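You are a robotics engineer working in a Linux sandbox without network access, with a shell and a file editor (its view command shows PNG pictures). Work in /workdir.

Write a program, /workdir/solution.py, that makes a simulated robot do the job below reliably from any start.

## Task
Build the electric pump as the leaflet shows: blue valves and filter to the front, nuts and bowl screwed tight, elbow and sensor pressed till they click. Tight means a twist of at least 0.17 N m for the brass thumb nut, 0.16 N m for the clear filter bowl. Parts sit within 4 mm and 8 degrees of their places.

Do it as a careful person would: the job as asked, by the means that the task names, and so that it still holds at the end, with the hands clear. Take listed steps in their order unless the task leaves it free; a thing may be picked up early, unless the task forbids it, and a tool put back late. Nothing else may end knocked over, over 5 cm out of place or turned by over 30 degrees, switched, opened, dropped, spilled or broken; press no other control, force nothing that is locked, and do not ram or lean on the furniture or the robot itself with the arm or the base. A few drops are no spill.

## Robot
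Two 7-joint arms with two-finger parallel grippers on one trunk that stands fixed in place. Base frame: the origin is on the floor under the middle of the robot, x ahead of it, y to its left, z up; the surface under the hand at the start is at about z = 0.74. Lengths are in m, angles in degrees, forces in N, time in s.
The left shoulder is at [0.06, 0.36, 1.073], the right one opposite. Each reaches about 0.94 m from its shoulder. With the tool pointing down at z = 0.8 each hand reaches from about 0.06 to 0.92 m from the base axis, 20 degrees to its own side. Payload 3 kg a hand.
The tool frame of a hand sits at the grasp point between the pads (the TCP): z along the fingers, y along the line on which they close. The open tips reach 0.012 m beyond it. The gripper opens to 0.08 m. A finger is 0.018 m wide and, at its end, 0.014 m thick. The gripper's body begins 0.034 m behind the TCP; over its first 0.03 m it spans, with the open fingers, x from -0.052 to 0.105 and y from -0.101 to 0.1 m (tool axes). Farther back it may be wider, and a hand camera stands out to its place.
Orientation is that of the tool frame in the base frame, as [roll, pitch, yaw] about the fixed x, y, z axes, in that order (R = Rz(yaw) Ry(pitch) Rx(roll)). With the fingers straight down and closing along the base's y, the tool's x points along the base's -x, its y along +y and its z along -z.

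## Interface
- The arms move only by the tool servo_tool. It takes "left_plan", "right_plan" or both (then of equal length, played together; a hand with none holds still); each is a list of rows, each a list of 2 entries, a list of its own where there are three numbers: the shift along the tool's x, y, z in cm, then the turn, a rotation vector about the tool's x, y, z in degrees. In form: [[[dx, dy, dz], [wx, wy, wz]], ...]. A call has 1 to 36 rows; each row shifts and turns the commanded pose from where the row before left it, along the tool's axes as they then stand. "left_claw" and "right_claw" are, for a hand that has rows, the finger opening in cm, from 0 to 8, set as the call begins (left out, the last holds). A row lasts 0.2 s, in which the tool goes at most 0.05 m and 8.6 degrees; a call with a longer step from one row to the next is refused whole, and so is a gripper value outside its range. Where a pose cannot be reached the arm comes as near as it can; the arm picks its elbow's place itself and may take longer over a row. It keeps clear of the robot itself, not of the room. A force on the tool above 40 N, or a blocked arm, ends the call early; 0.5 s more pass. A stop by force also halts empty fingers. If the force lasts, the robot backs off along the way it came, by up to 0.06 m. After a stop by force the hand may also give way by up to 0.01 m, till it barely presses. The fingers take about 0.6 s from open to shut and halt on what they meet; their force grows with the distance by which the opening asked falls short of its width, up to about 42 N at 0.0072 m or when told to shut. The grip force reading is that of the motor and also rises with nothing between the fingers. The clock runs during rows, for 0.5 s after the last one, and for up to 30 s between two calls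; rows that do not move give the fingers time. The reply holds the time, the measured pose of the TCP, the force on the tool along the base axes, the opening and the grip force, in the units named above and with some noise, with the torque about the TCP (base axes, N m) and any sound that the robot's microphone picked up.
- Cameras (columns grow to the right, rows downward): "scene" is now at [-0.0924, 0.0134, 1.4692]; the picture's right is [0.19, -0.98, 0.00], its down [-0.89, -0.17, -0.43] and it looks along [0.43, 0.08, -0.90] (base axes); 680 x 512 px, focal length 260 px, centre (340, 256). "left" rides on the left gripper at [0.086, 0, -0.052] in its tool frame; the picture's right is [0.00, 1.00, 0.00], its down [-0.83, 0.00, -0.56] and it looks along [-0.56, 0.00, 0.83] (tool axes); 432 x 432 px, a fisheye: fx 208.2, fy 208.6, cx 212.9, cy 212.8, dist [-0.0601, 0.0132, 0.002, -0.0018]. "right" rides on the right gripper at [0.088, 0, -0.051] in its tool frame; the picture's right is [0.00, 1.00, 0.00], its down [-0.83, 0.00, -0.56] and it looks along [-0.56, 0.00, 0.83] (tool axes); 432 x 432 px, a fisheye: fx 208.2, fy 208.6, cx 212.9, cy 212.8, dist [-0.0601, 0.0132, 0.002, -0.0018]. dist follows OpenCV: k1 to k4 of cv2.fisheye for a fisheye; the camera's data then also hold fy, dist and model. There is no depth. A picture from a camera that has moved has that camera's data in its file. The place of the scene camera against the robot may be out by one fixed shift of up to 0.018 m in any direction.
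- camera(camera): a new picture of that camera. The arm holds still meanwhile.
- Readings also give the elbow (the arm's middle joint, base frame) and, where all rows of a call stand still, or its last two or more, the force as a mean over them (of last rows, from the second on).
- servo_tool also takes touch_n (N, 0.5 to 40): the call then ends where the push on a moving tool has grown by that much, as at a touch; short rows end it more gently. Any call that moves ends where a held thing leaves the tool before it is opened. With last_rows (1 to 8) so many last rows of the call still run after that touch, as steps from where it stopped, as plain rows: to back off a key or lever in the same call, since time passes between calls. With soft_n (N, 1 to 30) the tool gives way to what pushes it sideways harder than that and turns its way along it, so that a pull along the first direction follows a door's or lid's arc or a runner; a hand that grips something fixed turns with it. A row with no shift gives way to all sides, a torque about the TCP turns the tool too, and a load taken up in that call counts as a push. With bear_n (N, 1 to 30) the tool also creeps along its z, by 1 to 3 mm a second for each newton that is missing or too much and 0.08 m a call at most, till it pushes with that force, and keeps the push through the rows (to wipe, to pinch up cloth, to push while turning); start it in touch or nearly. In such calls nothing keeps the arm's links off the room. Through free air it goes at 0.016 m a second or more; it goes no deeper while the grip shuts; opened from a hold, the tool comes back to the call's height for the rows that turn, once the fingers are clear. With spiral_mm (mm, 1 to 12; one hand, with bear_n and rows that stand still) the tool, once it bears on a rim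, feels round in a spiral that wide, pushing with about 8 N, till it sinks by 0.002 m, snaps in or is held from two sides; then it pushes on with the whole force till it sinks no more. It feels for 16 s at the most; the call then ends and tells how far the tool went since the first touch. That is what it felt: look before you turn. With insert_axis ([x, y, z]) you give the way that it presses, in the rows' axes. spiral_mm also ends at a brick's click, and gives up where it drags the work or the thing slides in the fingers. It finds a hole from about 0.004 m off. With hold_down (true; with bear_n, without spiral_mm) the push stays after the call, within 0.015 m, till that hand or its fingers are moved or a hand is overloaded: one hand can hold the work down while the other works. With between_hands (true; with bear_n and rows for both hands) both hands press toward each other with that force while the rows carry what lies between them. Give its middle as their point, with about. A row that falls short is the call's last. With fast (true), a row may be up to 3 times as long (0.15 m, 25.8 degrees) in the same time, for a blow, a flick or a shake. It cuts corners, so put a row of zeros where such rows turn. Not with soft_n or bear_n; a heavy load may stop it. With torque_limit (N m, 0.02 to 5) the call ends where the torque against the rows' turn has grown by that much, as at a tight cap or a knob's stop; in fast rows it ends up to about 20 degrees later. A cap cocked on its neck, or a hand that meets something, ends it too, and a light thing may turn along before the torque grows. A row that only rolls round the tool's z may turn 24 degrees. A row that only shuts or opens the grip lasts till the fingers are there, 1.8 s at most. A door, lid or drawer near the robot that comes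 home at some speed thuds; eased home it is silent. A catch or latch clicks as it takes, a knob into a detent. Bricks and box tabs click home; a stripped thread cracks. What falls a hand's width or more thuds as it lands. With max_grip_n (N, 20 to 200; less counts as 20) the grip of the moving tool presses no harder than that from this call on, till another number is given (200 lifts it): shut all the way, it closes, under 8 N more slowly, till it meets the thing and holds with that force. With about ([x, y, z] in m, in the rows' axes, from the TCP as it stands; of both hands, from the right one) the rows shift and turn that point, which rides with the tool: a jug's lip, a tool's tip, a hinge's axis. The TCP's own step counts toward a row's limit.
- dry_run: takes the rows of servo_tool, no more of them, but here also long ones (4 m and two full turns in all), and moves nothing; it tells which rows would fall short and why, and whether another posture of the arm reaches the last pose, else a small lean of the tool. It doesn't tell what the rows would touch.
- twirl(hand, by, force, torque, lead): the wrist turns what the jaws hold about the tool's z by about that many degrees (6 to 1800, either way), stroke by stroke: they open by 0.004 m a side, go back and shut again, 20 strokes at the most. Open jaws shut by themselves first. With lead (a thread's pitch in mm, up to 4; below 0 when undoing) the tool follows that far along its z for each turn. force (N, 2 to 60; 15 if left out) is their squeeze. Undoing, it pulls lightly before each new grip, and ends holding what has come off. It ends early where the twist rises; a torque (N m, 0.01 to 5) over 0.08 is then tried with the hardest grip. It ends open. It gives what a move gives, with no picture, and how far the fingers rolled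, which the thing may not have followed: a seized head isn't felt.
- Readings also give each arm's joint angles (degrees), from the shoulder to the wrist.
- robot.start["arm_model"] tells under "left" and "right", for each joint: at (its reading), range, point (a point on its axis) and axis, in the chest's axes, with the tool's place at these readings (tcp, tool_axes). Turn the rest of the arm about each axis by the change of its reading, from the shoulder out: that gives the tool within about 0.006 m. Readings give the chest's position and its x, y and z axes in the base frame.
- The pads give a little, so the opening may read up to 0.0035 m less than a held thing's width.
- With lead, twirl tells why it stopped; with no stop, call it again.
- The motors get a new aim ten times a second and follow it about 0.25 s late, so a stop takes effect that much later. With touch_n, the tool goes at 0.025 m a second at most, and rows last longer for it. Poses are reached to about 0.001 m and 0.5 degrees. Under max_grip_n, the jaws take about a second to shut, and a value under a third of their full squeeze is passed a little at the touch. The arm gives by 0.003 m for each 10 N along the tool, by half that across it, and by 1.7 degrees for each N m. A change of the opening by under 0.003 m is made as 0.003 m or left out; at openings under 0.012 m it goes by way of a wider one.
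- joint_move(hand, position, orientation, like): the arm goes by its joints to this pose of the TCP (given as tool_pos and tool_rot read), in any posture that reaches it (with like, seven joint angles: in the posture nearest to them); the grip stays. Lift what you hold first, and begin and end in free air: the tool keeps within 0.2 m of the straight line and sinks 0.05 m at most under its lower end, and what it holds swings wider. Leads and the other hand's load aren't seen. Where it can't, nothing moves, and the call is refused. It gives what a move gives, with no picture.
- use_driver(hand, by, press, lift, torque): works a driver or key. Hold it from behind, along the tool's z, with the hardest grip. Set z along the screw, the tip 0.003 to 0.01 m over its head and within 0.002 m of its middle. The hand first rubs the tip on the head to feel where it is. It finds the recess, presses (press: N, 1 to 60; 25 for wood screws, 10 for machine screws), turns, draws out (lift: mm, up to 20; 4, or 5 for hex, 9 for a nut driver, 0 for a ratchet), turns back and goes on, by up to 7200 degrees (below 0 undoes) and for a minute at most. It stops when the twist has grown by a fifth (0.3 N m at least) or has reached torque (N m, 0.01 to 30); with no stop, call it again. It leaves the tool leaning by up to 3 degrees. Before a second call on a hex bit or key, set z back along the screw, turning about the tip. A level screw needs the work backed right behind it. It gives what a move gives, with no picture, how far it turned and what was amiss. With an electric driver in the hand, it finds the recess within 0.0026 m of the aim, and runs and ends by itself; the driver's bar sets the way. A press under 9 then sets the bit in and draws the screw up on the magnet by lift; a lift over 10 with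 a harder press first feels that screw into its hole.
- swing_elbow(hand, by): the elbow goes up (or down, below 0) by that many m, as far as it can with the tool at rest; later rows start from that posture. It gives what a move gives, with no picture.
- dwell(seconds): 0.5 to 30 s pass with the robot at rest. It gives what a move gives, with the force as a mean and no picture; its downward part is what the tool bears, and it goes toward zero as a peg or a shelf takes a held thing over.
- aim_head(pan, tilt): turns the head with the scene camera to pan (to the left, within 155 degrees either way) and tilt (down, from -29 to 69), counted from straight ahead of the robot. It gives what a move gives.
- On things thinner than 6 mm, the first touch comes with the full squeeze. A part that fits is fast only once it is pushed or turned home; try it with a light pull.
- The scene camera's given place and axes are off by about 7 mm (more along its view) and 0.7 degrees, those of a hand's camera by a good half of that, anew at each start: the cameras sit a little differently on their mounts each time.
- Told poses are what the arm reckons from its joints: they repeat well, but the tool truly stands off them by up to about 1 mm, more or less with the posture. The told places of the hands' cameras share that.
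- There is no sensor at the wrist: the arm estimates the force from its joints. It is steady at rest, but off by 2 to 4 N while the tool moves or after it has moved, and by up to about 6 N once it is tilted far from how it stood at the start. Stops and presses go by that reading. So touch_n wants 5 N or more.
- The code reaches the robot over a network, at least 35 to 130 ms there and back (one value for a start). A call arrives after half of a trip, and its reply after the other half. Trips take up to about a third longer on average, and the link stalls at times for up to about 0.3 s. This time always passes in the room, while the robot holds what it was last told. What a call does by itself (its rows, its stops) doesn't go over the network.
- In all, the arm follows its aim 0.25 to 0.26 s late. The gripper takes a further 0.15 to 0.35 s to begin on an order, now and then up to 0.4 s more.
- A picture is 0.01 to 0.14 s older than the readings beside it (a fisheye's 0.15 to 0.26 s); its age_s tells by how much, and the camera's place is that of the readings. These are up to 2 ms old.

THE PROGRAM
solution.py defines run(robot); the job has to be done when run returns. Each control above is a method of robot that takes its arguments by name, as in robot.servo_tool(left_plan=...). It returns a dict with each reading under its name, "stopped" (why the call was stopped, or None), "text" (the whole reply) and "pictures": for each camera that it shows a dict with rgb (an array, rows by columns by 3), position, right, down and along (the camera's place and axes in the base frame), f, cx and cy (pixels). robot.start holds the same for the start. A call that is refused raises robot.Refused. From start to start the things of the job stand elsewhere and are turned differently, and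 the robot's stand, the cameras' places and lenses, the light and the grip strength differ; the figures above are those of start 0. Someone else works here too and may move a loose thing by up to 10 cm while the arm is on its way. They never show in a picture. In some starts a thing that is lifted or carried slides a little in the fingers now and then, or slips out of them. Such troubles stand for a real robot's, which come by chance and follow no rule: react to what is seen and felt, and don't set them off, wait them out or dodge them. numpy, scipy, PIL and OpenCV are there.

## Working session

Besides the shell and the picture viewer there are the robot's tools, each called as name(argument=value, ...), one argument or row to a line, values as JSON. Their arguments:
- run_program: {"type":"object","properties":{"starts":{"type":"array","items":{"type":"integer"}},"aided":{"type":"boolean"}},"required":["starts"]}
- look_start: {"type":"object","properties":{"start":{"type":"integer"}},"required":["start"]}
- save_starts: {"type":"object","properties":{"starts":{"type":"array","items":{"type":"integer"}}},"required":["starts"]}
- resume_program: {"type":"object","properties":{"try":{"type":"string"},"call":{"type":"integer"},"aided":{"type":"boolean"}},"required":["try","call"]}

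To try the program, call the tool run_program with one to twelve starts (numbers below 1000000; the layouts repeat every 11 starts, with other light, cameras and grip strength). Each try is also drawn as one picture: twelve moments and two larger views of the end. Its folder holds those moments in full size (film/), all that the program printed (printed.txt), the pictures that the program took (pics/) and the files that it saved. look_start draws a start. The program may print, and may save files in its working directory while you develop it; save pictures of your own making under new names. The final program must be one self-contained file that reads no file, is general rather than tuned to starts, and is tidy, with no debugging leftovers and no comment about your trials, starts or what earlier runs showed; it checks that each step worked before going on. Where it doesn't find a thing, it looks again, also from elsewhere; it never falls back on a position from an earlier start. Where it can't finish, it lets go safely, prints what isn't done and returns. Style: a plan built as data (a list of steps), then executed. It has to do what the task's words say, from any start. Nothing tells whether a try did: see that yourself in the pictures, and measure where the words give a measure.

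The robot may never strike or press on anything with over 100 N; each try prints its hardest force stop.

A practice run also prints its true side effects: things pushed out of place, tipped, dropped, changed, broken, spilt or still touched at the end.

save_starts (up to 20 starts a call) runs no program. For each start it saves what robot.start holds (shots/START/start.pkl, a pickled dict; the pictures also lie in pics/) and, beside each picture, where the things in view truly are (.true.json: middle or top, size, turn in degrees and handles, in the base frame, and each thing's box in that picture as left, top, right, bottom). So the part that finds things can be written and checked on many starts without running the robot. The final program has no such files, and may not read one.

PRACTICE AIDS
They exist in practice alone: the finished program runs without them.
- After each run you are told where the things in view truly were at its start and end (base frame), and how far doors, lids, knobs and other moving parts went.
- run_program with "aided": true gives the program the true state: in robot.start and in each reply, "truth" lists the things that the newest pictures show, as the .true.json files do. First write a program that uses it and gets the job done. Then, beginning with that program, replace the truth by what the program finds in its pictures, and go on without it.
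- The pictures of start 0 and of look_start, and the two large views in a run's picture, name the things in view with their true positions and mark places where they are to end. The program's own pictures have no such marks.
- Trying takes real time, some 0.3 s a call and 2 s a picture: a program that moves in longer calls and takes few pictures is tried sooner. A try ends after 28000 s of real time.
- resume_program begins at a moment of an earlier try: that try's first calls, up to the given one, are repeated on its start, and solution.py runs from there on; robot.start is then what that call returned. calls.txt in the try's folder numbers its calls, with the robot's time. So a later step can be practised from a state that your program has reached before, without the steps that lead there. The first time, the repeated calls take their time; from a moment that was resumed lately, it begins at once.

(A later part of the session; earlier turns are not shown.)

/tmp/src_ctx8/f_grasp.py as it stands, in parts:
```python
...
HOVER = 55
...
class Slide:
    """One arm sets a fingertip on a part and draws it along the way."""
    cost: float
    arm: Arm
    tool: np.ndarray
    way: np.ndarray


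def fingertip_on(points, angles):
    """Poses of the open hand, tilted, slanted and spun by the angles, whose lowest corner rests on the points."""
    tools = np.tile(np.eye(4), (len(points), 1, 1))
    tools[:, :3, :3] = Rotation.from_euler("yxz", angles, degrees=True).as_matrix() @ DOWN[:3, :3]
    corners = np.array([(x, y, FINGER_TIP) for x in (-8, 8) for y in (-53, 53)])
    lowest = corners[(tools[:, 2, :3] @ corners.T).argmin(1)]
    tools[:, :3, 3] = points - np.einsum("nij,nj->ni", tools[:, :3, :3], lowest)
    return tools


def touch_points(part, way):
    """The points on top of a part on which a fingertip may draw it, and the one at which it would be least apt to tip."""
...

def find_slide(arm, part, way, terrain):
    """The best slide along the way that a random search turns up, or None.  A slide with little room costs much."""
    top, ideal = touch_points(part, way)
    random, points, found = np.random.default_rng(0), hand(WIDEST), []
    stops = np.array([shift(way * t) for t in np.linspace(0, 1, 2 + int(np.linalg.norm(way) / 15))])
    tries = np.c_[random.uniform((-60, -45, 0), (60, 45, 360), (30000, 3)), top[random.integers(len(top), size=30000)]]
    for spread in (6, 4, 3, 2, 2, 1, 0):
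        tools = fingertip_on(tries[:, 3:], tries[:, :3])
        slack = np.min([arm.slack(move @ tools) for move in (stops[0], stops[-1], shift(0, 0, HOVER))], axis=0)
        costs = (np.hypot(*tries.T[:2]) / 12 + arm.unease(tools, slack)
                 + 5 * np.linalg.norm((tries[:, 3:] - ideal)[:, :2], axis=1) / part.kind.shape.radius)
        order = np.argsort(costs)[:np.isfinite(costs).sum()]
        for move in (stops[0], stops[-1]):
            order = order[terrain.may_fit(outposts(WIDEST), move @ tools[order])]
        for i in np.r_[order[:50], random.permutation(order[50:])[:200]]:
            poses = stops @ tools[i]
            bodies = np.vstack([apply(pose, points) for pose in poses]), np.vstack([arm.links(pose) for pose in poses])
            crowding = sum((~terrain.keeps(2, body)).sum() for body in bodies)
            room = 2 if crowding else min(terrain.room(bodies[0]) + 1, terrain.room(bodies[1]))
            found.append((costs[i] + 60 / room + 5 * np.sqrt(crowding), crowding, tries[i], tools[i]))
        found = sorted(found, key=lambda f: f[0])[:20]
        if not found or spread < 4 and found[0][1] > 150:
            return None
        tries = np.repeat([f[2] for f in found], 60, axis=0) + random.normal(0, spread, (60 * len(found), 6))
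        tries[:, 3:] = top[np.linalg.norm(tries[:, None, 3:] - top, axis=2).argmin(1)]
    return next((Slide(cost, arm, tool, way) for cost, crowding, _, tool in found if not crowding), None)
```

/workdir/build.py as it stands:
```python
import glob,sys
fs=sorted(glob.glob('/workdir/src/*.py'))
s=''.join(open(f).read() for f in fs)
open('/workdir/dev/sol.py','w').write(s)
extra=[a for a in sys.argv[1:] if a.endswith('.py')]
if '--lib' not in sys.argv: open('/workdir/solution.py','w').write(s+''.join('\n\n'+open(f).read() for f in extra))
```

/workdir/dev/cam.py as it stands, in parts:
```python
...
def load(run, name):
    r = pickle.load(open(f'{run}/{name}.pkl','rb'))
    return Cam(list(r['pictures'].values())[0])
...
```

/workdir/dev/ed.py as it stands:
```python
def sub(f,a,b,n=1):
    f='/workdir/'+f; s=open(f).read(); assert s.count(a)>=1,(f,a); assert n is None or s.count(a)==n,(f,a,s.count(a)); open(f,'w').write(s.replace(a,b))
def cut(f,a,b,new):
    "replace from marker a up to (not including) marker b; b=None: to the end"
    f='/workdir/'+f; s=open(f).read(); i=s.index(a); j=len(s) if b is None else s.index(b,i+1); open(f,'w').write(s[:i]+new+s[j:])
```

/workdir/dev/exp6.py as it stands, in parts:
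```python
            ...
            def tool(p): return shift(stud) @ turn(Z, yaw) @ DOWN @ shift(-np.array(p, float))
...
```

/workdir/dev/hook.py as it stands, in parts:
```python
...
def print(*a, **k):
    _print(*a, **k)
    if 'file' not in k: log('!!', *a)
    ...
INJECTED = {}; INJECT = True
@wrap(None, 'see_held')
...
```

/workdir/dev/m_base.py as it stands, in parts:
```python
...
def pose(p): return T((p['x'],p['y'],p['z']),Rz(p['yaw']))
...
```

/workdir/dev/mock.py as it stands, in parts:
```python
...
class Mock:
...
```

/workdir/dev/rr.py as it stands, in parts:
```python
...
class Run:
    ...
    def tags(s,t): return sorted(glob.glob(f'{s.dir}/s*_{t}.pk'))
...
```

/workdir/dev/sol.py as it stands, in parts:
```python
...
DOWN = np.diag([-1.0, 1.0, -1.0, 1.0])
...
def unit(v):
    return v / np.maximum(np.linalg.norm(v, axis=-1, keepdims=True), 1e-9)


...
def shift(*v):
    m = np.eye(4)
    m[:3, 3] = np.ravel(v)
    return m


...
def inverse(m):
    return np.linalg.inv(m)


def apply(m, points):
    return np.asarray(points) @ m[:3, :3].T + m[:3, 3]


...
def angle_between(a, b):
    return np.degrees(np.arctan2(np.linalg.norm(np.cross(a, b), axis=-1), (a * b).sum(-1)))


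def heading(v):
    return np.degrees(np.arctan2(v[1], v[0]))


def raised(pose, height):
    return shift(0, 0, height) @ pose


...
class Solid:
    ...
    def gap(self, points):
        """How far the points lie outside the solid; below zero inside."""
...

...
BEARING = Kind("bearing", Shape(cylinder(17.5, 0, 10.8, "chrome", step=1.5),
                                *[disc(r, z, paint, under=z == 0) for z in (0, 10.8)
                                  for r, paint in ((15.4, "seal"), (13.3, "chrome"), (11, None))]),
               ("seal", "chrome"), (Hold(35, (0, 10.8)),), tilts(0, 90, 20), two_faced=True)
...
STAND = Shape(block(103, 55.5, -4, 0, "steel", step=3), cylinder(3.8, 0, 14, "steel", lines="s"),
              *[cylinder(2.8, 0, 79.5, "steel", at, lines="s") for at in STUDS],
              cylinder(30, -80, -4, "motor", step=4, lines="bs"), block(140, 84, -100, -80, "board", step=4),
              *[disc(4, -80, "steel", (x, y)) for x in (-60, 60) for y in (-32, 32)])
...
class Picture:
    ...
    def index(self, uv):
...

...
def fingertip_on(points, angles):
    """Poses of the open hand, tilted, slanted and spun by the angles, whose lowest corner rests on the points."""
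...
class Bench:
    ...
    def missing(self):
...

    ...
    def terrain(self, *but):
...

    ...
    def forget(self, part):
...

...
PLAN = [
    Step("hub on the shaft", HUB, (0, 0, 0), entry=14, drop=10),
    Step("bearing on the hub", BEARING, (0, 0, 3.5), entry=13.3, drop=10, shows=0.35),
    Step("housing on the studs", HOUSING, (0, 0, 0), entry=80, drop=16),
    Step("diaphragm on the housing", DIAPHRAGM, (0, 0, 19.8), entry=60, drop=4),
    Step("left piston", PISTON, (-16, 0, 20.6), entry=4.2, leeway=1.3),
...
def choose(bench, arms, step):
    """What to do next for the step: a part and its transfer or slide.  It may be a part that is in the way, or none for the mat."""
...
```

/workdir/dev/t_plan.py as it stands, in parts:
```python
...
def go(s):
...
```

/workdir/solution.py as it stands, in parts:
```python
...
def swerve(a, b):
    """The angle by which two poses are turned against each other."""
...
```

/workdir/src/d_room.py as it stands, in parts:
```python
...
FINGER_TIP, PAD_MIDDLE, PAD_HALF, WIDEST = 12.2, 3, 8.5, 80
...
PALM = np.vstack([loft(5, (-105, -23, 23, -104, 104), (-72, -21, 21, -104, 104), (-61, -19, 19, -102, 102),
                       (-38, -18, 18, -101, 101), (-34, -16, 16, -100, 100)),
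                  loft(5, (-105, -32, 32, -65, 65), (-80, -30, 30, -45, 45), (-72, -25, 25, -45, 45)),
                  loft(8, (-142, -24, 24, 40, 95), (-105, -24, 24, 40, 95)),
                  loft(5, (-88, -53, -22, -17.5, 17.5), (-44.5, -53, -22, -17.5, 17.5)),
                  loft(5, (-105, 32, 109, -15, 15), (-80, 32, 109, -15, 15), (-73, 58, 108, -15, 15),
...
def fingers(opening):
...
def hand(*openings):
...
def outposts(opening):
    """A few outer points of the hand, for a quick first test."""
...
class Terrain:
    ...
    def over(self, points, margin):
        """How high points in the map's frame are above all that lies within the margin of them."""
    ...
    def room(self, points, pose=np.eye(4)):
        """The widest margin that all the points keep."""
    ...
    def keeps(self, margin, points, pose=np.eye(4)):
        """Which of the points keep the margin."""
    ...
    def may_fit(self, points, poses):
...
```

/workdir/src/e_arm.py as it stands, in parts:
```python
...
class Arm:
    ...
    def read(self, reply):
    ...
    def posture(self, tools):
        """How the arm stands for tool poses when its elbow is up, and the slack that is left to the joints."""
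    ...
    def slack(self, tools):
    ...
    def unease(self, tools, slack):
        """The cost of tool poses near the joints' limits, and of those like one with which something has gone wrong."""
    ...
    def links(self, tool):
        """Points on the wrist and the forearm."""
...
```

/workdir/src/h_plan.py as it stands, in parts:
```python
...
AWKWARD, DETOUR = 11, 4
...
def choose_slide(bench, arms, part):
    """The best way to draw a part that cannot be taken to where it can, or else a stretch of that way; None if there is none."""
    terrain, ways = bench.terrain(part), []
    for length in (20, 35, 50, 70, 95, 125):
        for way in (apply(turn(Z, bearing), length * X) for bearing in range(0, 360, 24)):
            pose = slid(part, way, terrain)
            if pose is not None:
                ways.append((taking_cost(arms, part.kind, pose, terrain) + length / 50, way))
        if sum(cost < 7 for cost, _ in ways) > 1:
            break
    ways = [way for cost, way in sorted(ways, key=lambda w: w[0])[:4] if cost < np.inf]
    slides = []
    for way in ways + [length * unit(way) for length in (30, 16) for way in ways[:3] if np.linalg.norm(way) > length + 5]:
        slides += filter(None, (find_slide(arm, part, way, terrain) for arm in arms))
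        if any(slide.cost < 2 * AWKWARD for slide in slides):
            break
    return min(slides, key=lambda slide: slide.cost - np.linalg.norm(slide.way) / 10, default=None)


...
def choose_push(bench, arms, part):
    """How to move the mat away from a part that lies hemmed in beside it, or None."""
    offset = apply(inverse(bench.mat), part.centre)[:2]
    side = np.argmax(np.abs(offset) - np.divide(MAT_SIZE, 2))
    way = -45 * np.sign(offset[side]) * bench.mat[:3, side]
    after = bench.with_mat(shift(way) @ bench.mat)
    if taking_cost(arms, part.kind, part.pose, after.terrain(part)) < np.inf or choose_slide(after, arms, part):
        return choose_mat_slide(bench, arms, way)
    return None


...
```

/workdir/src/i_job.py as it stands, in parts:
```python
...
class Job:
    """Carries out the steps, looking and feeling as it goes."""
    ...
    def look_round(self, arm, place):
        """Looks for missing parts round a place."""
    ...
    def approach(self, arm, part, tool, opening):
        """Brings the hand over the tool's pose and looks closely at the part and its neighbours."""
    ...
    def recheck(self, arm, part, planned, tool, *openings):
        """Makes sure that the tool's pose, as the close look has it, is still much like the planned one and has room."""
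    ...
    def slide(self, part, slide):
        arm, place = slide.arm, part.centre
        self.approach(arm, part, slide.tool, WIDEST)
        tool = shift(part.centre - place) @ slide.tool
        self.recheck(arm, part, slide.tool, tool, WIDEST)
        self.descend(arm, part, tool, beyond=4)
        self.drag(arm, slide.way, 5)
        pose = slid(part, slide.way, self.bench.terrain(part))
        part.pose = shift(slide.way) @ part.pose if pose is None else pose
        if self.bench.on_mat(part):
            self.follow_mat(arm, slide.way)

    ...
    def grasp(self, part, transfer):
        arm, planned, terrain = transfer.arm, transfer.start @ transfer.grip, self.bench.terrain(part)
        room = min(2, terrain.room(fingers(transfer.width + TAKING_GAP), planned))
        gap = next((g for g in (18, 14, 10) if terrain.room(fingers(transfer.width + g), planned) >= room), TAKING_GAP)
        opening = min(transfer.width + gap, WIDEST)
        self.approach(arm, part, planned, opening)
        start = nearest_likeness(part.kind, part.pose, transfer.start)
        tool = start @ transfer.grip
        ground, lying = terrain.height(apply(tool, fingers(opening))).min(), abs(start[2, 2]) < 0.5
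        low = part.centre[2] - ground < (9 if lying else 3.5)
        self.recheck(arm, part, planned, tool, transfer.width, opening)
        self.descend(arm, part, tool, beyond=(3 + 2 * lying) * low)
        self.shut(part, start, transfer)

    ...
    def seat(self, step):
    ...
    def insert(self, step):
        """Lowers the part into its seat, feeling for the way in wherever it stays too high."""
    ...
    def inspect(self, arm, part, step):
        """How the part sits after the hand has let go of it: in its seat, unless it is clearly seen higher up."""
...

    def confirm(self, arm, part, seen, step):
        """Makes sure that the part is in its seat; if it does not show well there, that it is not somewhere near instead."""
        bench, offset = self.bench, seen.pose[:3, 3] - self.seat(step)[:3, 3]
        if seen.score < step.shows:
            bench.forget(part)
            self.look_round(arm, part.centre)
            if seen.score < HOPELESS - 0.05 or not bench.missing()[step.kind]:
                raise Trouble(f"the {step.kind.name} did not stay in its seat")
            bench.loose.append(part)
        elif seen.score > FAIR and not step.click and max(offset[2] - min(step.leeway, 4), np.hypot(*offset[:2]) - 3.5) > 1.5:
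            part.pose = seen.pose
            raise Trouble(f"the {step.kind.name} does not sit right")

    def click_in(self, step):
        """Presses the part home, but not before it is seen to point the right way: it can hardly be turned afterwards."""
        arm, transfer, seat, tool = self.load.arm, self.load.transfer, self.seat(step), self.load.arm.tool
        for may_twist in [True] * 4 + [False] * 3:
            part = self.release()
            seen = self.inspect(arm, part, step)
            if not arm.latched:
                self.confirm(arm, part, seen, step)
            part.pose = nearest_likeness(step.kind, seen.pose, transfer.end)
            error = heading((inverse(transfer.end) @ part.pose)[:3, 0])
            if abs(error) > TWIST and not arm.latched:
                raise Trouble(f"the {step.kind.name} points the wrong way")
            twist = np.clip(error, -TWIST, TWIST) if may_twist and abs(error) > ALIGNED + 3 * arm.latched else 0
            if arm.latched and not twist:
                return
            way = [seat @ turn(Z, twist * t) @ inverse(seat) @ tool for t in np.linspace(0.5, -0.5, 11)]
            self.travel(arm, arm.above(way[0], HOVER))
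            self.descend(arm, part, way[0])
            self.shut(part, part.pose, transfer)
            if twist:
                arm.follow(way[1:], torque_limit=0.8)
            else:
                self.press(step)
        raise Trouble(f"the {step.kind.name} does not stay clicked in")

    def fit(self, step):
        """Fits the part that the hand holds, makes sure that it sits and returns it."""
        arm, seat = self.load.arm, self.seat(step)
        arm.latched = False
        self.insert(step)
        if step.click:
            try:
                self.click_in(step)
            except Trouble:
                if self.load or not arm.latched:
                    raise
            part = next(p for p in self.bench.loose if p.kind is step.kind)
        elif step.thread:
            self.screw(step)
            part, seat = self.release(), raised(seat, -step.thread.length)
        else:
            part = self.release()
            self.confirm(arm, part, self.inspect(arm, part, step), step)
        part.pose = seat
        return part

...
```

```bash
cd /workdir; cat > /tmp/e2.py <<'E'
import sys; sys.path.insert(0,'/workdir/dev')
from ed import *
f='src/i_job.py'
sub(f,'(9 if lying else 3.5)','(9 if lying else 4.1)')
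sub(f,'''    def confirm(self, arm, part, seen, step):
        """Makes sure that the part is in its seat; if it does not show well there, that it is not somewhere near instead."""
        bench, offset = self.bench, seen.pose[:3, 3] - self.seat(step)[:3, 3]
        if seen.score < step.shows:
            bench.forget(part)
            self.look_round(arm, part.centre)
''','''    def confirm(self, part, seen, transfer):
        """Makes sure that the part is in its seat; if it does not show well there, that it is not near it or where it was taken."""
        bench, step = self.bench, transfer.step
        offset = seen.pose[:3, 3] - self.seat(step)[:3, 3]
        if seen.score < step.shows:
            bench.forget(part)
            for place in (part.centre, transfer.start[:3, 3]):
                if bench.missing()[step.kind]:
                    self.look_round(transfer.arm, place)
''')
sub(f,'self.confirm(arm, part, seen, step)','self.confirm(part, seen, transfer)')
sub(f,'self.confirm(arm, part, self.inspect(arm, part, step), step)','self.confirm(part, self.inspect(arm, part, step), transfer)')
sub(f,'''        arm, seat = self.load.arm, self.seat(step)
        arm.latched = False''','''        arm, transfer, seat = self.load.arm, self.load.transfer, self.seat(step)
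        arm.latched = False''')
E
python3 /tmp/e2.py; export OMP_NUM_THREADS=1 OPENBLAS_NUM_THREADS=1; python3 build.py --lib; cd dev; cat > t_x.py <<'E'
from rr import *
import time, mock
rob=mock.Mock(0); job=Job(rob)
r=Run('024_start442'); 
for f in r.tags('choose')[1:3]:
    b=r.bench(f); t=time.time(); part,m=choose(b,job.arms,PLAN[1]); 
    print(f[-18:],'%.0fs'%(time.time()-t),part and apply(inverse(b.pump),part.centre),type(m).__name__, m and (m.arm.name,m.cost,m.way@b.pump[:3,:2],angle_between(m.tool[:3,2],-Z)),flush=True)
E
(timeout 560 python3 t_x.py > /tmp/tx.out 2>&1 &) ; timeout 500 python3 - <<'E'
import t_plan
t_plan.go(316)
E
sleep 1; cat /tmp/tx.out
```

```text
8 cpu 83 t 755.5 hubR3(0,0) beaR6(0,0) houR8(10,10) diaR5(10,10) pisR5(0,0) pisR7(20,20) plaR3(0,0) valL4(0,0) valR35(13,9)>[   4. -108.] valR17(11,90)>[-16. -12.] valR4(0,0) valR4(0,0) valL5(10,10) heaL4(10,10) nutL5(0,0) nutL6(0,0) filL1(0,0) bowL1(0,0) elbR19(30,60)>[216. -15.] elbL2(0,0) cpu11 senL3(0,0)/workdir/dev/sol.py:1100: UserWarning: Gimbal lock detected. Setting third angle to zero since it is not possible to uniquely determine all angles.
  return self.read(self.robot.servo_tool(**options))
```

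```bash
cd /workdir/dev; export OMP_NUM_THREADS=1 OPENBLAS_NUM_THREADS=1; cat > t_y.py <<'E'
from rr import *
import time, mock
rob=mock.Mock(0); job=Job(rob)
r=Run('024_start448')
f=[f for f in r.tags('choose') if 's0217' in f][0]
b=r.bench(f); part,m=choose(b,job.arms,PLAN[8]); tool=m.end@m.grip
print(m.arm.name,m.cost,tool[:3,3],tool[:3,2],m.arm.posture(tool), m.arm.posture(raised(tool,55)).slack)
print(b.terrain(part).room(PALM,tool), b.terrain(part).room(PALM,tool@shift(0,0,3)))
E
python3 t_y.py; sleep 100; cat /tmp/tx.out
```

```text
right 17.973154850592426 [421.26 225.67 894.75] [ 1. -0. -0.] Posture(slack=np.float64(16.649685851473535), wrist=array([214.2 , 178.58, 968.92]), outward=array([ 0.  ,  0.54, -0.84]), forearm=array([ 0.15,  0.53, -0.83]), elbow=array([ 136.83,  -91.69, 1243.25]), twist=np.float64(32.55253561416626)) 7.102186072075767
14 14
42/s0052_choose.pk 151s [ 41.79  92.68 -95.6 ] NoneType None
```

```bash
cd /workdir/dev; cat /tmp/tx.out; export OMP_NUM_THREADS=1 OPENBLAS_NUM_THREADS=1; cat > t_y.py <<'E'
from rr import *
import time, mock, sys
from scipy.optimize import differential_evolution
rob=mock.Mock(0); job=Job(rob)
r=Run('024_start442'); b=r.bench(r.tags('choose')[2]); part=[p for p in b.loose if p.kind is BEARING][0]
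print(apply(inverse(b.pump),part.centre)); ter=b.terrain(part)
arm=job.arms[int(sys.argv[1])]
P=inverse(b.pump)
sol_=[s for s in STAND.solids]
H=hand(80); H=H[(H[:,2]<-8)]; tips=fingers(80); 
def ev(v,show=False):
    pt=part.centre+np.array([np.cos(v[3])*v[4],np.sin(v[3])*v[4],5.4])
    tool=fingertip_on(pt[None],np.array([v[:3]]))[0]
    sl=float(arm.slack(tool))
    pts=np.vstack([apply(tool,H),arm.links(tool)]); q=apply(P,pts); q=q[(np.abs(q[:,0])<110)&(np.abs(q[:,1])<80)&(q[:,2]<120)]
    g=min([s.gap(q).min() for s in sol_]) if len(q) else 40
    g2=(pts[:,2].min()-b.pump[2,3]+101-8)
    qt=apply(P@tool,tips); g3=min([s.gap(qt).min() for s in sol_])
    if show: print('slack %.1f gap %.1f floor %.1f tips %.1f'%(sl,g,g2,g3),'room',ter.room(hand(80),tool),ter.room(arm.links(tool)),'angles',v[:3].round(),'at',(P[:3,:3]@(pt-part.centre)).round(),'z',(P@tool)[:3,2],'wrist',apply(P,arm.posture(tool).wrist).round())
    return -min(sl+3,g,g2,g3)
for seed in range(4):
    res=differential_evolution(ev,[(-60,60),(-50,50),(0,360),(0,6.283),(12,16)],seed=seed,maxiter=60,popsize=14,polish=False,tol=0.001)
    ev(res.x,True); sys.stdout.flush()
E
timeout 400 python3 t_y.py 0 > /tmp/l.out & timeout 400 python3 t_y.py 1 > /tmp/r.out; wait; cat /tmp/l.out /tmp/r.out; cat /tmp/tx.out
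```

```text
42/s0052_choose.pk 151s [ 41.79  92.68 -95.6 ] NoneType None
[ 41.79  92.68 -95.6 ]
slack 2.1 gap 4.9 floor 19.9 tips 25.9 room 0 3 angles [ 10. -22. 155.] at [-12.  -5.   5.] z [-0.26  0.31 -0.92] wrist [ -6. -23. 122.]
slack 5.3 gap 2.7 floor 2.8 tips 39.9 room 0 1 angles [  1.  44. 209.] at [10. 12.  5.] z [ 0.6   0.36 -0.71] wrist [-16. -28.  93.]
slack 2.6 gap 4.7 floor 19.9 tips 27.0 room 0 3 angles [ 10. -22. 156.] at [-12.  -4.   5.] z [-0.26  0.31 -0.91] wrist [ -6. -23. 122.]
slack 1.6 gap 4.7 floor 19.7 tips 27.9 room 0 3 angles [ 10. -23. 158.] at [-15.  -2.   5.] z [-0.28  0.31 -0.91] wrist [ -5. -23. 123.]
[ 41.79  92.68 -95.6 ]
slack -1.3 gap 1.6 floor 5.1 tips 11.4 room 0 14 angles [-39. -21.  58.] at [ 12. -10.   5.] z [-0.39  0.57 -0.72] wrist [159. -67.  38.]
slack -0.5 gap 2.6 floor 2.4 tips 19.0 room 0 14 angles [-28.  39.  12.] at [14. -6.  5.] z [-0.64  0.34 -0.69] wrist [130. -72.  80.]
slack -0.6 gap 2.2 floor 20.9 tips 31.2 room 1 8 angles [ 23.   0. 172.] at [16.  1.  5.] z [ 0.06  0.39 -0.92] wrist [155. -57.  90.]
slack -0.9 gap 2.1 floor 20.7 tips 31.4 room 1 8 angles [ 24.   0. 173.] at [15.  3.  5.] z [ 0.05  0.41 -0.91] wrist [155. -57.  88.]
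42/s0052_choose.pk 151s [ 41.79  92.68 -95.6 ] NoneType None
```

```bash
cd /workdir/dev; export OMP_NUM_THREADS=1 OPENBLAS_NUM_THREADS=1; sed -i 's/^sol_=.*/sol_=list(STAND.solids)+[block(103,55.5,-101,0,None)]/; s/for seed in range(4)/for seed in range(5)/; s/maxiter=60/maxiter=90/; s/(12,16)\]/(12,16.5)]/' t_y.py; timeout 500 python3 t_y.py 0 > /tmp/l.out & timeout 500 python3 t_y.py 1 > /tmp/r.out; wait; cat /tmp/l.out /tmp/r.out; cat /tmp/tx.out
```

```text
[ 41.79  92.68 -95.6 ]
slack 5.2 gap 2.6 floor 19.7 tips 37.1 room 0 1 angles [ 19. -18. 156.] at [ 6. 12.  5.] z [-0.13  0.41 -0.9 ] wrist [-18. -25. 103.]
slack 2.2 gap 5.0 floor 19.9 tips 26.1 room 0 3 angles [ 10. -22. 155.] at [-12.  -4.   5.] z [-0.26  0.31 -0.92] wrist [ -6. -23. 122.]
slack 2.1 gap 4.9 floor 19.9 tips 26.1 room 0 3 angles [ 10. -22. 155.] at [-13.  -5.   5.] z [-0.26  0.31 -0.91] wrist [ -6. -23. 122.]
slack 3.4 gap 2.7 floor 20.7 tips 28.0 room 0 1 angles [ 14. -14. 155.] at [12. -2.  5.] z [-0.12  0.33 -0.94] wrist [-10. -25. 111.]
slack 2.3 gap 4.9 floor 19.9 tips 26.0 room 0 3 angles [ 10. -22. 155.] at [-12.  -5.   5.] z [-0.26  0.31 -0.91] wrist [ -6. -23. 122.]
[ 41.79  92.68 -95.6 ]
slack -2.0 gap 1.0 floor 1.0 tips 12.1 room 0 14 angles [-29.  40.  22.] at [15. -6.  5.] z [-0.7   0.23 -0.67] wrist [151. -57.  88.]
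slack -2.0 gap 1.0 floor 1.0 tips 12.4 room 0 14 angles [-29.  40.  22.] at [15. -6.  5.] z [-0.7   0.24 -0.67] wrist [150. -58.  88.]
slack -2.6 gap 11.3 floor 0.5 tips 0.4 room 0 14 angles [ 57.  -7. 273.] at [15. -8.  5.] z [-0.83 -0.11 -0.54] wrist [232. -26.  67.]
slack -2.0 gap 1.0 floor 1.0 tips 14.2 room 0 14 angles [-28.  40.  20.] at [15. -7.  5.] z [-0.69  0.24 -0.68] wrist [149. -59.  88.]
slack -4.4 gap -1.3 floor 2.8 tips 9.1 room 0 8 angles [ 36.  35. 263.] at [ 12. -11.   5.] z [-0.53  0.53 -0.66] wrist [147. -67.  47.]
42/s0052_choose.pk 151s [ 41.79  92.68 -95.6 ] NoneType None
```

```bash
cd /workdir/dev; export OMP_NUM_THREADS=1 OPENBLAS_NUM_THREADS=1; pkill -f t_x.py; cat > t_y.py <<'E'
from rr import *
import time, mock, sys
from scipy.optimize import differential_evolution
rob=mock.Mock(0); job=Job(rob)
r=Run('024_start442'); b=r.bench(r.tags('choose')[int(sys.argv[2])]); part=[p for p in b.loose if p.kind is BEARING][0]
ter=b.terrain(part); arm=job.arms[int(sys.argv[1])]; P=inverse(b.pump)
def tool_of(v):
    pt=part.centre+np.array([np.cos(v[3])*v[4],np.sin(v[3])*v[4],5.4]); w=v[5]
    t=np.eye(4); t[:3,:3]=Rotation.from_euler("yxz",v[:3],degrees=True).as_matrix()@DOWN[:3,:3]
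    c=np.array([(x,y,FINGER_TIP) for x in (-8,8) for y in (-w/2-13,w/2+13)]); t[:3,3]=pt-t[:3,:3]@c[(c@t[2,:3]).argmin()]; return t,pt
ms=(0,)+ter.MARGINS
def soft(pts):
    q=apply(ter.frame,pts); o=np.array([ter.over(q,m) for m in ms])
    # largest margin kept, with a fraction from the vertical clearance
    best=np.max(np.minimum(o,np.array(ms)[:,None]+.9),axis=0); return best.min()+0.01*np.sort(best)[:30].mean() if best.min()>0 else -np.sqrt((best<=0).sum())
def ev(v,show=False):
    tool,pt=tool_of(v); sl=float(arm.slack(tool))
    if sl<-25 and not show: return -sl
    H=hand(v[5]); g=soft(apply(tool,H)); g2=soft(arm.links(tool))
    if show:
        print('slack %.1f hand %.1f links %.1f'%(sl,g,g2),'angles',v[:3].round(),'w %.0f'%v[5],'at',(P[:3,:3]@(pt-part.centre)).round(),'z',(P@tool)[:3,2],'wrist',apply(P,arm.posture(tool).wrist).round())
        bad=~ter.keeps(2,H,tool); print('    ',bad.sum(),H[bad][:3].round().tolist(),apply(P@tool,H[bad][:3]).round().tolist())
    return -min(sl+3,g,g2)
if sys.argv[1]=='0': ev(np.array([10,-22,155,np.arctan2(12,-4),13,80]),True)
t0=time.time()
for seed in range(12):
    if time.time()-t0>200: break
    q=seed%4*90
    res=differential_evolution(ev,[(-70,70),(-50,50),(q-10,q+100),(-3.2,6.283),(12,16.5),(0,80)],seed=seed,maxiter=70,popsize=10,polish=False,tol=0.001)
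    ev(res.x,True); sys.stdout.flush()
E
timeout 500 python3 t_y.py 0 2 > /tmp/l.out & timeout 500 python3 t_y.py 1 2 > /tmp/r.out; wait; cat /tmp/l.out /tmp/r.out
```

```text
slack 2.1 hand -18.2 links 4.0 angles [ 10. -22. 155.] w 80 at [-12.  -4.   5.] z [-0.26  0.31 -0.91] wrist [ -5. -23. 122.]
     407 [[23.0, -99.0, -100.0], [17.0, -104.0, -96.0], [22.0, -104.0, -96.0]] [[-54.0, 139.0, 74.0], [-62.0, 138.0, 71.0], [-60.0, 143.0, 72.0]]
slack 2.1 hand 4.0 links 0.9 angles [-12. -11.   9.] w 65 at [ -8. -11.   5.] z [ 0.15  0.23 -0.96] wrist [ 16. -34. 108.]
     0 [] []
slack 0.4 hand 2.0 links 0.9 angles [ 11.   9. 183.] w 37 at [ 10. -12.   5.] z [ 0.14  0.21 -0.97] wrist [ 22. -35. 107.]
     1 [[-44.0, -18.0, -88.0]] [[54.0, 26.0, 2.0]]
slack -0.6 hand 9.0 links 0.9 angles [ 17.  19. 192.] w 73 at [ 2. 12.  5.] z [ 0.24  0.36 -0.9 ] wrist [ 14. -34.  90.]
     0 [] []
slack 8.5 hand 2.9 links 0.9 angles [-14.  -6. 354.] w 78 at [ -2. -14.   5.] z [ 0.13  0.23 -0.96] wrist [ 32. -48. 106.]
     0 [] []
slack 3.1 hand 7.6 links 0.9 angles [-20.  -4.  -9.] w 64 at [15.  3.  5.] z [ 0.11  0.32 -0.94] wrist [ 40. -49.  92.]
     0 [] []
slack -3.4 hand 4.0 links -1.0 angles [  6. -18. 130.] w 26 at [11. -7.  5.] z [-0.11  0.31 -0.94] wrist [ 22. -31. 108.]
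     0 [] []
slack 2.6 hand 1.9 links 0.9 angles [ 12.   7. 176.] w 73 at [ -4. -13.   5.] z [ 0.14  0.19 -0.97] wrist [ 27. -39. 110.]
     3 [[-53.0, -18.0, -83.0], [-49.0, -18.0, -83.0], [-44.0, -18.0, -83.0]] [[54.0, 15.0, -2.0], [54.0, 19.0, -2.0], [54.0, 24.0, -1.0]]
slack -2.1 hand 9.0 links 0.9 angles [-19. -13. 364.] w 68 at [ 5. 13.  5.] z [ 0.19  0.34 -0.92] wrist [ 22. -36.  90.]
     0 [] []
slack 7.7 hand 1.9 links 0.9 angles [-14. -10.   0.] w 43 at [  8. -11.   5.] z [ 0.17  0.24 -0.96] wrist [ 19. -43. 102.]
     12 [[90.0, 15.0, -100.0], [95.0, 15.0, -100.0], [70.0, 15.0, -95.0]] [[54.0, -24.0, 1.0], [54.0, -29.0, 0.0], [54.0, -4.0, 1.0]]
slack 0.3 hand 2.8 links 0.9 angles [ 11.   8. 167.] w 75 at [  7. -10.   5.] z [ 0.18  0.16 -0.97] wrist [ 33. -38. 112.]
     0 [] []
slack 15.5 hand 0.9 links 0.9 angles [ 23.  11. 173.] w 51 at [14.  5.  5.] z [ 0.22  0.37 -0.9 ] wrist [ 22. -57.  81.]
     7 [[-53.0, -18.0, -88.0], [-49.0, -18.0, -88.0], [-44.0, -18.0, -88.0]] [[53.0, 16.0, -13.0], [53.0, 20.0, -12.0], [53.0, 25.0, -10.0]]
slack 0.0 hand 6.0 links 0.9 angles [-10.  -9. 365.] w 46 at [  6. -15.   5.] z [ 0.14  0.19 -0.97] wrist [ 23. -34. 110.]
     0 [] []
slack 0.1 hand 3.1 links 15.0 angles [-30.  45.  20.] w 79 at [15. -7.  5.] z [-0.75  0.25 -0.61] wrist [155. -58.  87.]
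     0 [] []
slack -1.4 hand 1.7 links 15.0 angles [-30. -28.  99.] w 2 at [ 13. -10.   5.] z [-0.56  0.32 -0.76] wrist [154. -63.  63.]
     5 [[-16.0, 90.0, -34.0], [-16.0, 95.0, -34.0], [16.0, 100.0, -34.0]] [[72.0, -8.0, -80.0], [72.0, -12.0, -83.0], [99.0, -5.0, -99.0]]
slack 1.0 hand 4.0 links 8.7 angles [ 56.  -1. 257.] w 2 at [15. -7.  5.] z [-0.81  0.18 -0.56] wrist [196. -47.  58.]
     0 [] []
slack -1.6 hand 1.3 links 15.0 angles [ 33.  27. 278.] w 1 at [ 12. -12.   5.] z [-0.6   0.31 -0.74] wrist [157. -61.  64.]
     4 [[-16.0, -100.0, -34.0], [16.0, -95.0, -34.0], [16.0, -90.0, -34.0]] [[98.0, -6.0, -100.0], [72.0, -14.0, -82.0], [72.0, -9.0, -80.0]]
slack 0.1 hand 3.2 links 15.0 angles [-29.  45.  20.] w 80 at [14. -8.  5.] z [-0.75  0.25 -0.62] wrist [156. -57.  88.]
     0 [] []
slack -1.8 hand 1.2 links 15.0 angles [-29. -30. 100.] w 8 at [ 13. -10.   5.] z [-0.55  0.34 -0.76] wrist [152. -64.  62.]
     4 [[-16.0, 85.0, -34.0], [-16.0, 90.0, -34.0], [16.0, 100.0, -34.0]] [[71.0, -1.0, -79.0], [72.0, -5.0, -81.0], [99.0, -1.0, -100.0]]
slack -2.5 hand 0.5 links 15.0 angles [ 41.  19. 264.] w 1 at [ 13. -10.   5.] z [-0.63  0.31 -0.71] wrist [162. -58.  61.]
     5 [[0.0, -101.0, -39.0], [-2.0, -100.0, -34.0], [-2.0, -95.0, -34.0]] [[72.0, -17.0, -78.0], [71.0, -14.0, -82.0], [71.0, -10.0, -81.0]]
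slack -4.2 hand -1.0 links 15.0 angles [ 22.  41. 287.] w 64 at [ 13. -11.   5.] z [-0.54  0.46 -0.7 ] wrist [142. -68.  56.]
     8 [[16.0, -95.0, -34.0], [16.0, -90.0, -34.0], [80.0, -15.0, -105.0]] [[72.0, 12.0, -83.0], [70.0, 16.0, -80.0], [40.0, 5.0, 37.0]]
slack -0.4 hand 2.9 links 15.0 angles [-28.  42.  20.] w 73 at [14. -9.  5.] z [-0.72  0.25 -0.65] wrist [151. -59.  86.]
     0 [] []
slack -1.6 hand 1.6 links 15.0 angles [-30. -28.  99.] w 1 at [14. -9.  5.] z [-0.56  0.33 -0.76] wrist [154. -63.  62.]
     4 [[-16.0, 85.0, -34.0], [-16.0, 90.0, -34.0], [16.0, 100.0, -34.0]] [[71.0, -3.0, -78.0], [72.0, -7.0, -81.0], [99.0, -4.0, -99.0]]
slack -2.3 hand 0.6 links 15.0 angles [ 41.  23. 269.] w 1 at [ 12. -11.   5.] z [-0.65  0.31 -0.7 ] wrist [163. -58.  62.]
     4 [[7.0, -100.0, -34.0], [7.0, -95.0, -34.0], [7.0, -90.0, -34.0]] [[71.0, -16.0, -82.0], [71.0, -11.0, -80.0], [71.0, -7.0, -78.0]]
slack -1.6 hand 1.4 links 15.0 angles [ 33.  27. 278.] w 0 at [ 12. -11.   5.] z [-0.59  0.31 -0.75] wrist [157. -61.  63.]
     4 [[-16.0, -100.0, -34.0], [16.0, -95.0, -34.0], [16.0, -90.0, -34.0]] [[98.0, -6.0, -100.0], [72.0, -14.0, -82.0], [72.0, -9.0, -80.0]]
```

```bash
cd /workdir; cp -r src /tmp/src_before_slide; cat > /tmp/e3.py <<'E'
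import sys; sys.path.insert(0,'/workdir/dev')
from ed import *
f='src/f_grasp.py'
sub(f,'''    tool: np.ndarray
    way: np.ndarray


def fingertip_on(points, angles):
    """Poses of the open hand, tilted, slanted and spun by the angles, whose lowest corner rests on the points."""''','''    tool: np.ndarray
    way: np.ndarray
    opening: float = 0


def fingertip_on(points, angles, opening):
    """Poses of the hand, tilted, slanted and spun by the angles, whose lowest corner rests on the points."""''')
sub(f,'''[(x, y, FINGER_TIP) for x in (-8, 8) for y in (-53, 53)]''','''[(x, side * (opening / 2 + 13), FINGER_TIP) for x in (-8, 8) for side in (-1, 1)]''')
s=open('/workdir/'+f).read(); i=s.index('def find_slide')
s=s[:i]+'''def find_slide(arm, opening, part, way, terrain):
    """The best slide along the way that a random search turns up, or None.  A slide with little room or slack costs much."""
    top, ideal = touch_points(part, way)
    random, points, found = np.random.default_rng(0), hand(opening), []
    stops = np.array([shift(way * t) for t in np.linspace(0, 1, 2 + int(np.linalg.norm(way) / 15))])
    tries = np.c_[random.uniform((-70, -50, 0), (70, 50, 360), (30000, 3)), top[random.integers(len(top), size=30000)]]
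    for spread in (6, 4, 3, 3, 2, 2, 1, 0):
        tools = fingertip_on(tries[:, 3:], tries[:, :3], opening)
        slack = np.min([arm.slack(move @ tools) for move in (stops[0], stops[-1], shift(0, 0, HOVER))], axis=0)
        costs = (np.hypot(*tries.T[:2]) / 12 + arm.unease(tools, slack + 3 * spread + 2) + np.maximum(0, 4 - slack)
                 + 5 * np.linalg.norm((tries[:, 3:] - ideal)[:, :2], axis=1) / part.kind.shape.radius)
        order = np.argsort(costs)[:np.isfinite(costs).sum()]
        for move in (stops[0], stops[-1]):
            order = order[terrain.may_fit(outposts(opening), move @ tools[order])]
        for i in np.r_[order[:50], random.permutation(order[50:])[:150]]:
            poses = stops @ tools[i]
            bodies = np.vstack([apply(pose, points) for pose in poses]), np.vstack([arm.links(pose) for pose in poses])
            faults = sum((~terrain.keeps(2, body)).sum() for body in bodies) + max(0, -1 - slack[i])
            room = 2 if faults else min(terrain.room(bodies[0]) + 1, terrain.room(bodies[1]))
            found.append((costs[i] + 60 / room + 5 * np.sqrt(faults), faults, tries[i], tools[i]))
        found = sorted(found, key=lambda f: f[0])[:20]
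        if not found or spread < 4 and found[0][1] > 150:
            return None
        tries = np.repeat([f[2] for f in found], 60, axis=0) + random.normal(0, spread, (60 * len(found), 6))
        tries[:, 3:] = top[np.linalg.norm(tries[:, None, 3:] - top, axis=2).argmin(1)]
    return next((Slide(cost, arm, tool, way, opening) for cost, faults, _, tool in found if not faults), None)
'''
open('/workdir/'+f,'w').write(s)
sub('src/h_plan.py','(find_slide(arm, part, way, terrain) for arm in arms)','(find_slide(arm, opening, part, way, terrain) for arm in arms for opening in (0, WIDEST))')
f='src/i_job.py'
sub(f,'self.approach(arm, part, slide.tool, WIDEST)','self.approach(arm, part, slide.tool, slide.opening)')
sub(f,'self.recheck(arm, part, slide.tool, tool, WIDEST)','self.recheck(arm, part, slide.tool, tool, slide.opening)')
E
python3 /tmp/e3.py; python3 build.py --lib; cd dev; export OMP_NUM_THREADS=1 OPENBLAS_NUM_THREADS=1; cat > t_x.py <<'E'
from rr import *
import time, mock, sys, sol
rob=mock.Mock(0); job=Job(rob)
r=Run(sys.argv[1]); b=r.bench(r.tags('choose')[int(sys.argv[2])]); P=inverse(b.pump)
old=sol.find_slide
def fs(arm,op,part,way,ter):
    t=time.time(); m=old(arm,op,part,way,ter)
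    print('  ',arm.name,op,(way@b.pump[:3,:2]).round(),'%.0fs'%(time.time()-t),m and ('c%.0f'%m.cost,'slack %.1f'%arm.slack(m.tool),'room',ter.room(hand(op),m.tool),ter.room(arm.links(m.tool)),(P@m.tool)[:3,2]),flush=True); return m
sol.find_slide=fs
t=time.time(); part,m=choose(b,job.arms,PLAN[1]); 
print('%.0fs'%(time.time()-t),part and apply(inverse(b.pump),part.centre),type(m).__name__, m and (m.arm.name,m.cost,m.way@b.pump[:3,:2],angle_between(m.tool[:3,2],-Z)),flush=True)
E
timeout 500 python3 t_x.py 024_start442 2 > /tmp/l.out & timeout 500 python3 t_x.py 024_start442 1 > /tmp/r.out; wait; cat /tmp/l.out; grep -v None /tmp/r.out
```

```text
   left 0 [ 61. -35.] 8s None
   left 80 [ 61. -35.] 7s None
   right 0 [ 61. -35.] 5s None
   right 80 [ 61. -35.] 4s None
   left 0 [70. -7.] 6s None
   left 80 [70. -7.] 7s None
   right 0 [70. -7.] 5s None
   right 80 [70. -7.] 8s None
   left 0 [50. -5.] 6s None
   left 80 [50. -5.] 6s None
   right 0 [50. -5.] 5s None
   right 80 [50. -5.] 6s None
   left 0 [ 26. -15.] 5s None
   left 80 [ 26. -15.] 5s None
   right 0 [ 26. -15.] 4s None
   right 80 [ 26. -15.] 5s None
   left 0 [30. -3.] 5s None
   left 80 [30. -3.] 5s None
   right 0 [30. -3.] 4s None
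   right 80 [30. -3.] 5s None
   left 0 [30. -3.] 6s None
   left 80 [30. -3.] 5s None
   right 0 [30. -3.] 4s None
   right 80 [30. -3.] 6s None
   left 0 [14. -8.] 4s None
   left 80 [14. -8.] 4s None
   right 0 [14. -8.] 3s None
   right 80 [14. -8.] 4s None
   left 0 [16. -2.] 4s None
   left 80 [16. -2.] 4s None
   right 0 [16. -2.] 3s None
   right 80 [16. -2.] 4s None
   left 0 [16. -2.] 4s None
   left 80 [16. -2.] 4s None
   right 0 [16. -2.] 3s None
   right 80 [16. -2.] 7s None
   left 0 [ 61. -35.] 8s None
   left 80 [ 61. -35.] 8s None
   right 0 [ 61. -35.] 6s None
   right 80 [ 61. -35.] 8s None
   left 0 [70. -7.] 7s None
   left 80 [70. -7.] 9s None
   right 0 [70. -7.] 6s None
   right 80 [70. -7.] 9s None
   left 0 [50. -5.] 6s None
   left 80 [50. -5.] 8s None
   right 0 [50. -5.] 7s ('c29', 'slack -0.4', 'room', 3, 8, array([-0.82,  0.15, -0.56]))
   right 80 [50. -5.] 7s None
   left 0 [35. -4.] 6s None
   left 80 [35. -4.] 6s None
   right 0 [35. -4.] 5s ('c28', 'slack 1.0', 'room', 3, 8, array([-0.83,  0.18, -0.53]))
   right 80 [35. -4.] 5s ('c34', 'slack -0.3', 'room', 2, 14, array([-0.75,  0.28, -0.6 ]))
   left 0 [ 26. -15.] 5s None
   left 80 [ 26. -15.] 5s None
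   right 0 [ 26. -15.] 5s None
   right 80 [ 26. -15.] 6s None
   left 0 [30. -3.] 7s None
   left 80 [30. -3.] 6s None
   right 0 [30. -3.] 6s ('c29', 'slack -0.0', 'room', 3, 8, array([-0.81,  0.17, -0.56]))
   right 80 [30. -3.] 6s None
   left 0 [30. -3.] 5s None
   left 80 [30. -3.] 5s None
   right 0 [30. -3.] 5s ('c29', 'slack -0.0', 'room', 3, 8, array([-0.81,  0.17, -0.56]))
   right 80 [30. -3.] 5s None
   left 0 [14. -8.] 4s None
   left 80 [14. -8.] 4s None
   right 0 [14. -8.] 4s ('c28', 'slack 0.1', 'room', 3, 8, array([-0.81,  0.17, -0.56]))
   right 80 [14. -8.] 4s None
   left 0 [16. -2.] 4s None
   left 80 [16. -2.] 4s None
   right 0 [16. -2.] 4s ('c28', 'slack 1.0', 'room', 3, 8, array([-0.82,  0.18, -0.54]))
   right 80 [16. -2.] 4s ('c32', 'slack -0.0', 'room', 2, 14, array([-0.02,  0.4 , -0.92]))
   left 0 [16. -2.] 4s None
   left 80 [16. -2.] 4s None
   right 0 [16. -2.] 4s ('c28', 'slack 1.0', 'room', 3, 8, array([-0.82,  0.18, -0.54]))
   right 80 [16. -2.] 5s ('c32', 'slack -0.0', 'room', 2, 14, array([-0.02,  0.4 , -0.92]))
466s None Slide ('right', 0, array([44.92,  2.7 ]), np.float64(0.0))
   right 0 [14. -8.] 3s ('c35', 'slack -0.9', 'room', 2, 8, array([-0.8 ,  0.16, -0.58]))
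   right 80 [16. -2.] 7s ('c32', 'slack -0.9', 'room', 2, 14, array([-0.02,  0.39, -0.92]))
   right 80 [16. -2.] 5s ('c32', 'slack -0.9', 'room', 2, 14, array([-0.02,  0.39, -0.92]))
```

```bash
cd /workdir; cat > /tmp/e4.py <<'E'
import sys; sys.path.insert(0,'/workdir/dev')
from ed import *
f='src/h_plan.py'
sub(f,'''    ways = [way for cost, way in sorted(ways, key=lambda w: w[0])[:4] if cost < np.inf]
    slides = []
    for way in ways + [length * unit(way) for length in (30, 16) for way in ways[:3] if np.linalg.norm(way) > length + 5]:
        slides += filter(None, (find_slide(arm, opening, part, way, terrain) for arm in arms for opening in (0, WIDEST)))
        if any(slide.cost < 2 * AWKWARD for slide in slides):
            break
    return min(slides, key=lambda slide: slide.cost - np.linalg.norm(slide.way) / 10, default=None)
''','''    slides, bearings = [], {}
    for cost, way in sorted(ways, key=lambda w: w[0]):
        if cost < np.inf and len(bearings) < 3:
            bearings.setdefault(round(heading(way)), way)
    for way in bearings.values():
        stretches = [length * unit(way) for length in (16, 32) if length < np.linalg.norm(way) - 5] + [way]
        for arm, opening in itertools.product(arms, (0, WIDEST)):
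            slides += itertools.takewhile(bool, (find_slide(arm, opening, part, stretch, terrain) for stretch in stretches))
        if any(slide.cost < 2 * AWKWARD and slide.way is way for slide in slides):
            break
    return min(slides, key=lambda slide: slide.cost - np.linalg.norm(slide.way) / 4, default=None)
''')
sub(f,'way = -45 * np.sign','way = -70 * np.sign')
E
python3 /tmp/e4.py; python3 build.py --lib; cd dev; export OMP_NUM_THREADS=1 OPENBLAS_NUM_THREADS=1; timeout 500 python3 t_x.py 024_start442 1 > /tmp/l.out & timeout 500 python3 t_x.py 021_start431 1 > /tmp/r.out; wait; cat /tmp/l.out; tail -n 22 /tmp/r.out
```

```text
   left 0 [14. -8.] 4s None
   left 80 [14. -8.] 4s None
   right 0 [14. -8.] 4s ('c28', 'slack 0.8', 'room', 3, 8, array([-0.82,  0.18, -0.54]))
   right 0 [ 28. -16.] 6s ('c35', 'slack -0.9', 'room', 2, 8, array([-0.82,  0.2 , -0.53]))
   right 0 [ 61. -35.] 6s None
   right 80 [14. -8.] 4s None
   left 0 [16. -2.] 4s None
   left 80 [16. -2.] 4s None
   right 0 [16. -2.] 4s ('c28', 'slack 0.6', 'room', 3, 8, array([-0.82,  0.18, -0.54]))
   right 0 [32. -3.] 6s ('c29', 'slack -0.5', 'room', 3, 8, array([-0.81,  0.15, -0.56]))
   right 0 [70. -7.] 7s None
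   right 80 [16. -2.] 5s None
103s None Slide ('right', 0, array([69.88,  4.06]), np.float64(0.0))
   left 0 [14. -8.] 4s None
   left 80 [14. -8.] 6s None
   right 0 [14. -8.] 4s ('c28', 'slack 0.5', 'room', 3, 8, array([-0.82,  0.18, -0.55]))
   right 0 [ 28. -16.] 5s None
   right 80 [14. -8.] 4s None
   left 0 [16. -2.] 4s None
   left 80 [16. -2.] 4s None
   right 0 [16. -2.] 4s ('c28', 'slack 0.4', 'room', 3, 8, array([-0.82,  0.18, -0.54]))
   right 0 [32. -3.] 5s ('c28', 'slack 0.2', 'room', 3, 8, array([-0.83,  0.16, -0.54]))
   right 0 [70. -7.] 7s None
   right 80 [16. -2.] 5s ('c31', 'slack -0.1', 'room', 2, 14, array([-0.01,  0.4 , -0.92]))
   right 80 [32. -3.] 8s None
110s None Slide ('right', 0, array([69.89,  3.88]), np.float64(0.0))
```

```bash
cd /workdir; ps aux | grep -c "t_[xy].py"; grep -n "def choose_slide" -A24 src/h_plan.py; grep -n "def recheck" -A6 src/i_job.py
```

```text
0
130:def choose_slide(bench, arms, part):
131-    """The best way to draw a part that cannot be taken to where it can, or else a stretch of that way; None if there is none."""
132-    terrain, ways = bench.terrain(part), []
133-    for length in (20, 35, 50, 70, 95, 125):
134-        for way in (apply(turn(Z, bearing), length * X) for bearing in range(0, 360, 24)):
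135-            pose = slid(part, way, terrain)
136-            if pose is not None:
137-                ways.append((taking_cost(arms, part.kind, pose, terrain) + length / 50, way))
138-        if sum(cost < 7 for cost, _ in ways) > 1:
139-            break
140-    slides, bearings = [], {}
141-    for cost, way in sorted(ways, key=lambda w: w[0]):
142-        if cost < np.inf and len(bearings) < 3:
143-            bearings.setdefault(round(heading(way)), way)
144-    for way in bearings.values():
145-        stretches = [length * unit(way) for length in (16, 32) if length < np.linalg.norm(way) - 5] + [way]
146-        for arm, opening in itertools.product(arms, (0, WIDEST)):
147-            slides += itertools.takewhile(bool, (find_slide(arm, opening, part, stretch, terrain) for stretch in stretches))
148-        if any(slide.cost < 2 * AWKWARD and slide.way is way for slide in slides):
149-            break
150-    return min(slides, key=lambda slide: slide.cost - np.linalg.norm(slide.way) / 4, default=None)
151-
152-
153-def choose_mat_slide(bench, arms, way):
154-    """How to draw the mat along the way with the shut fingers, as near to its middle as there is room; None if it cannot go."""
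227:    def recheck(self, arm, part, planned, tool, *openings):
228-        """Makes sure that the tool's pose, as the close look has it, is still much like the planned one and has room."""
229-        if (distance(tool, planned) > 10 or swerve(tool, planned) > 8 or arm.slack(tool) < -2
230-                or self.bench.terrain(part).hits(hand(*openings), tool)):
231-            raise Trouble(f"the {part.kind.name} lies otherwise than it seemed")
232-
233-    def descend(self, arm, part, tool, beyond=0):
```

```bash
cd /workdir; export OMP_NUM_THREADS=1 OPENBLAS_NUM_THREADS=1; python3 - <<'E'
import sys; sys.path.insert(0,'/workdir/dev')
from ed import *
sub('src/i_job.py','swerve(tool, planned) > 8 or arm.slack(tool) < -2','swerve(tool, planned) > 8 or arm.slack(tool) < -3')
sub('dev/hook.py','INJECT = True','INJECT = False')
E
python3 build.py dev/hook.py; python3 -m pyflakes solution.py 2>/dev/null | head; cd dev; timeout 400 python3 t_plan.py 0 3 2>&1 | grep -v Warn | cut -c1-420
```

```text
  return self.read(self.robot.servo_tool(**options))
0 cpu 122 t 782.6 hubR3(0,0) beaR6(0,0) cpu16 houL15(50,50) diaL5(10,10) pisL5(0,0) pisR20(40,40)>[   4. -116.] pisR5(0,0) plaR5(0,0) valL4(0,0) valL4(0,0) valL4(0,0) valL17(11,90) heaL3(10,10) nutL5(0,0) nutL5(0,0) filL1(0,0) bowL1(0,0) senL15(30,30)>[ -80. -116.] elbL19(30,60)>[214.   0.] elbL1(0,0) cpu38 senR6(20,20)
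  return self.read(self.robot.servo_tool(**options))
3 cpu 270 t 740.5 hubR3(0,0) SLIDE bearing right [-70.  -7.] c22 lean 42 beaR16(40,40) cpu71 houL8(10,10) cpu13 diaR5(10,10) pisR7(10,10) SLIDE piston right [  9. -13.] c10 lean 20 SLIDE piston right [ 12. -16.] c10 lean 31 pisR12(30,30) cpu125 plaR3(0,0) valL4(0,0) valL4(0,0) valL4(0,0) valL17(11,90) heaL2(0,0) nutL6(0,0) nutR5(0,0) filR1(0,0) bowR1(0,0) elbL4(20,20) senR4(10,10)
```

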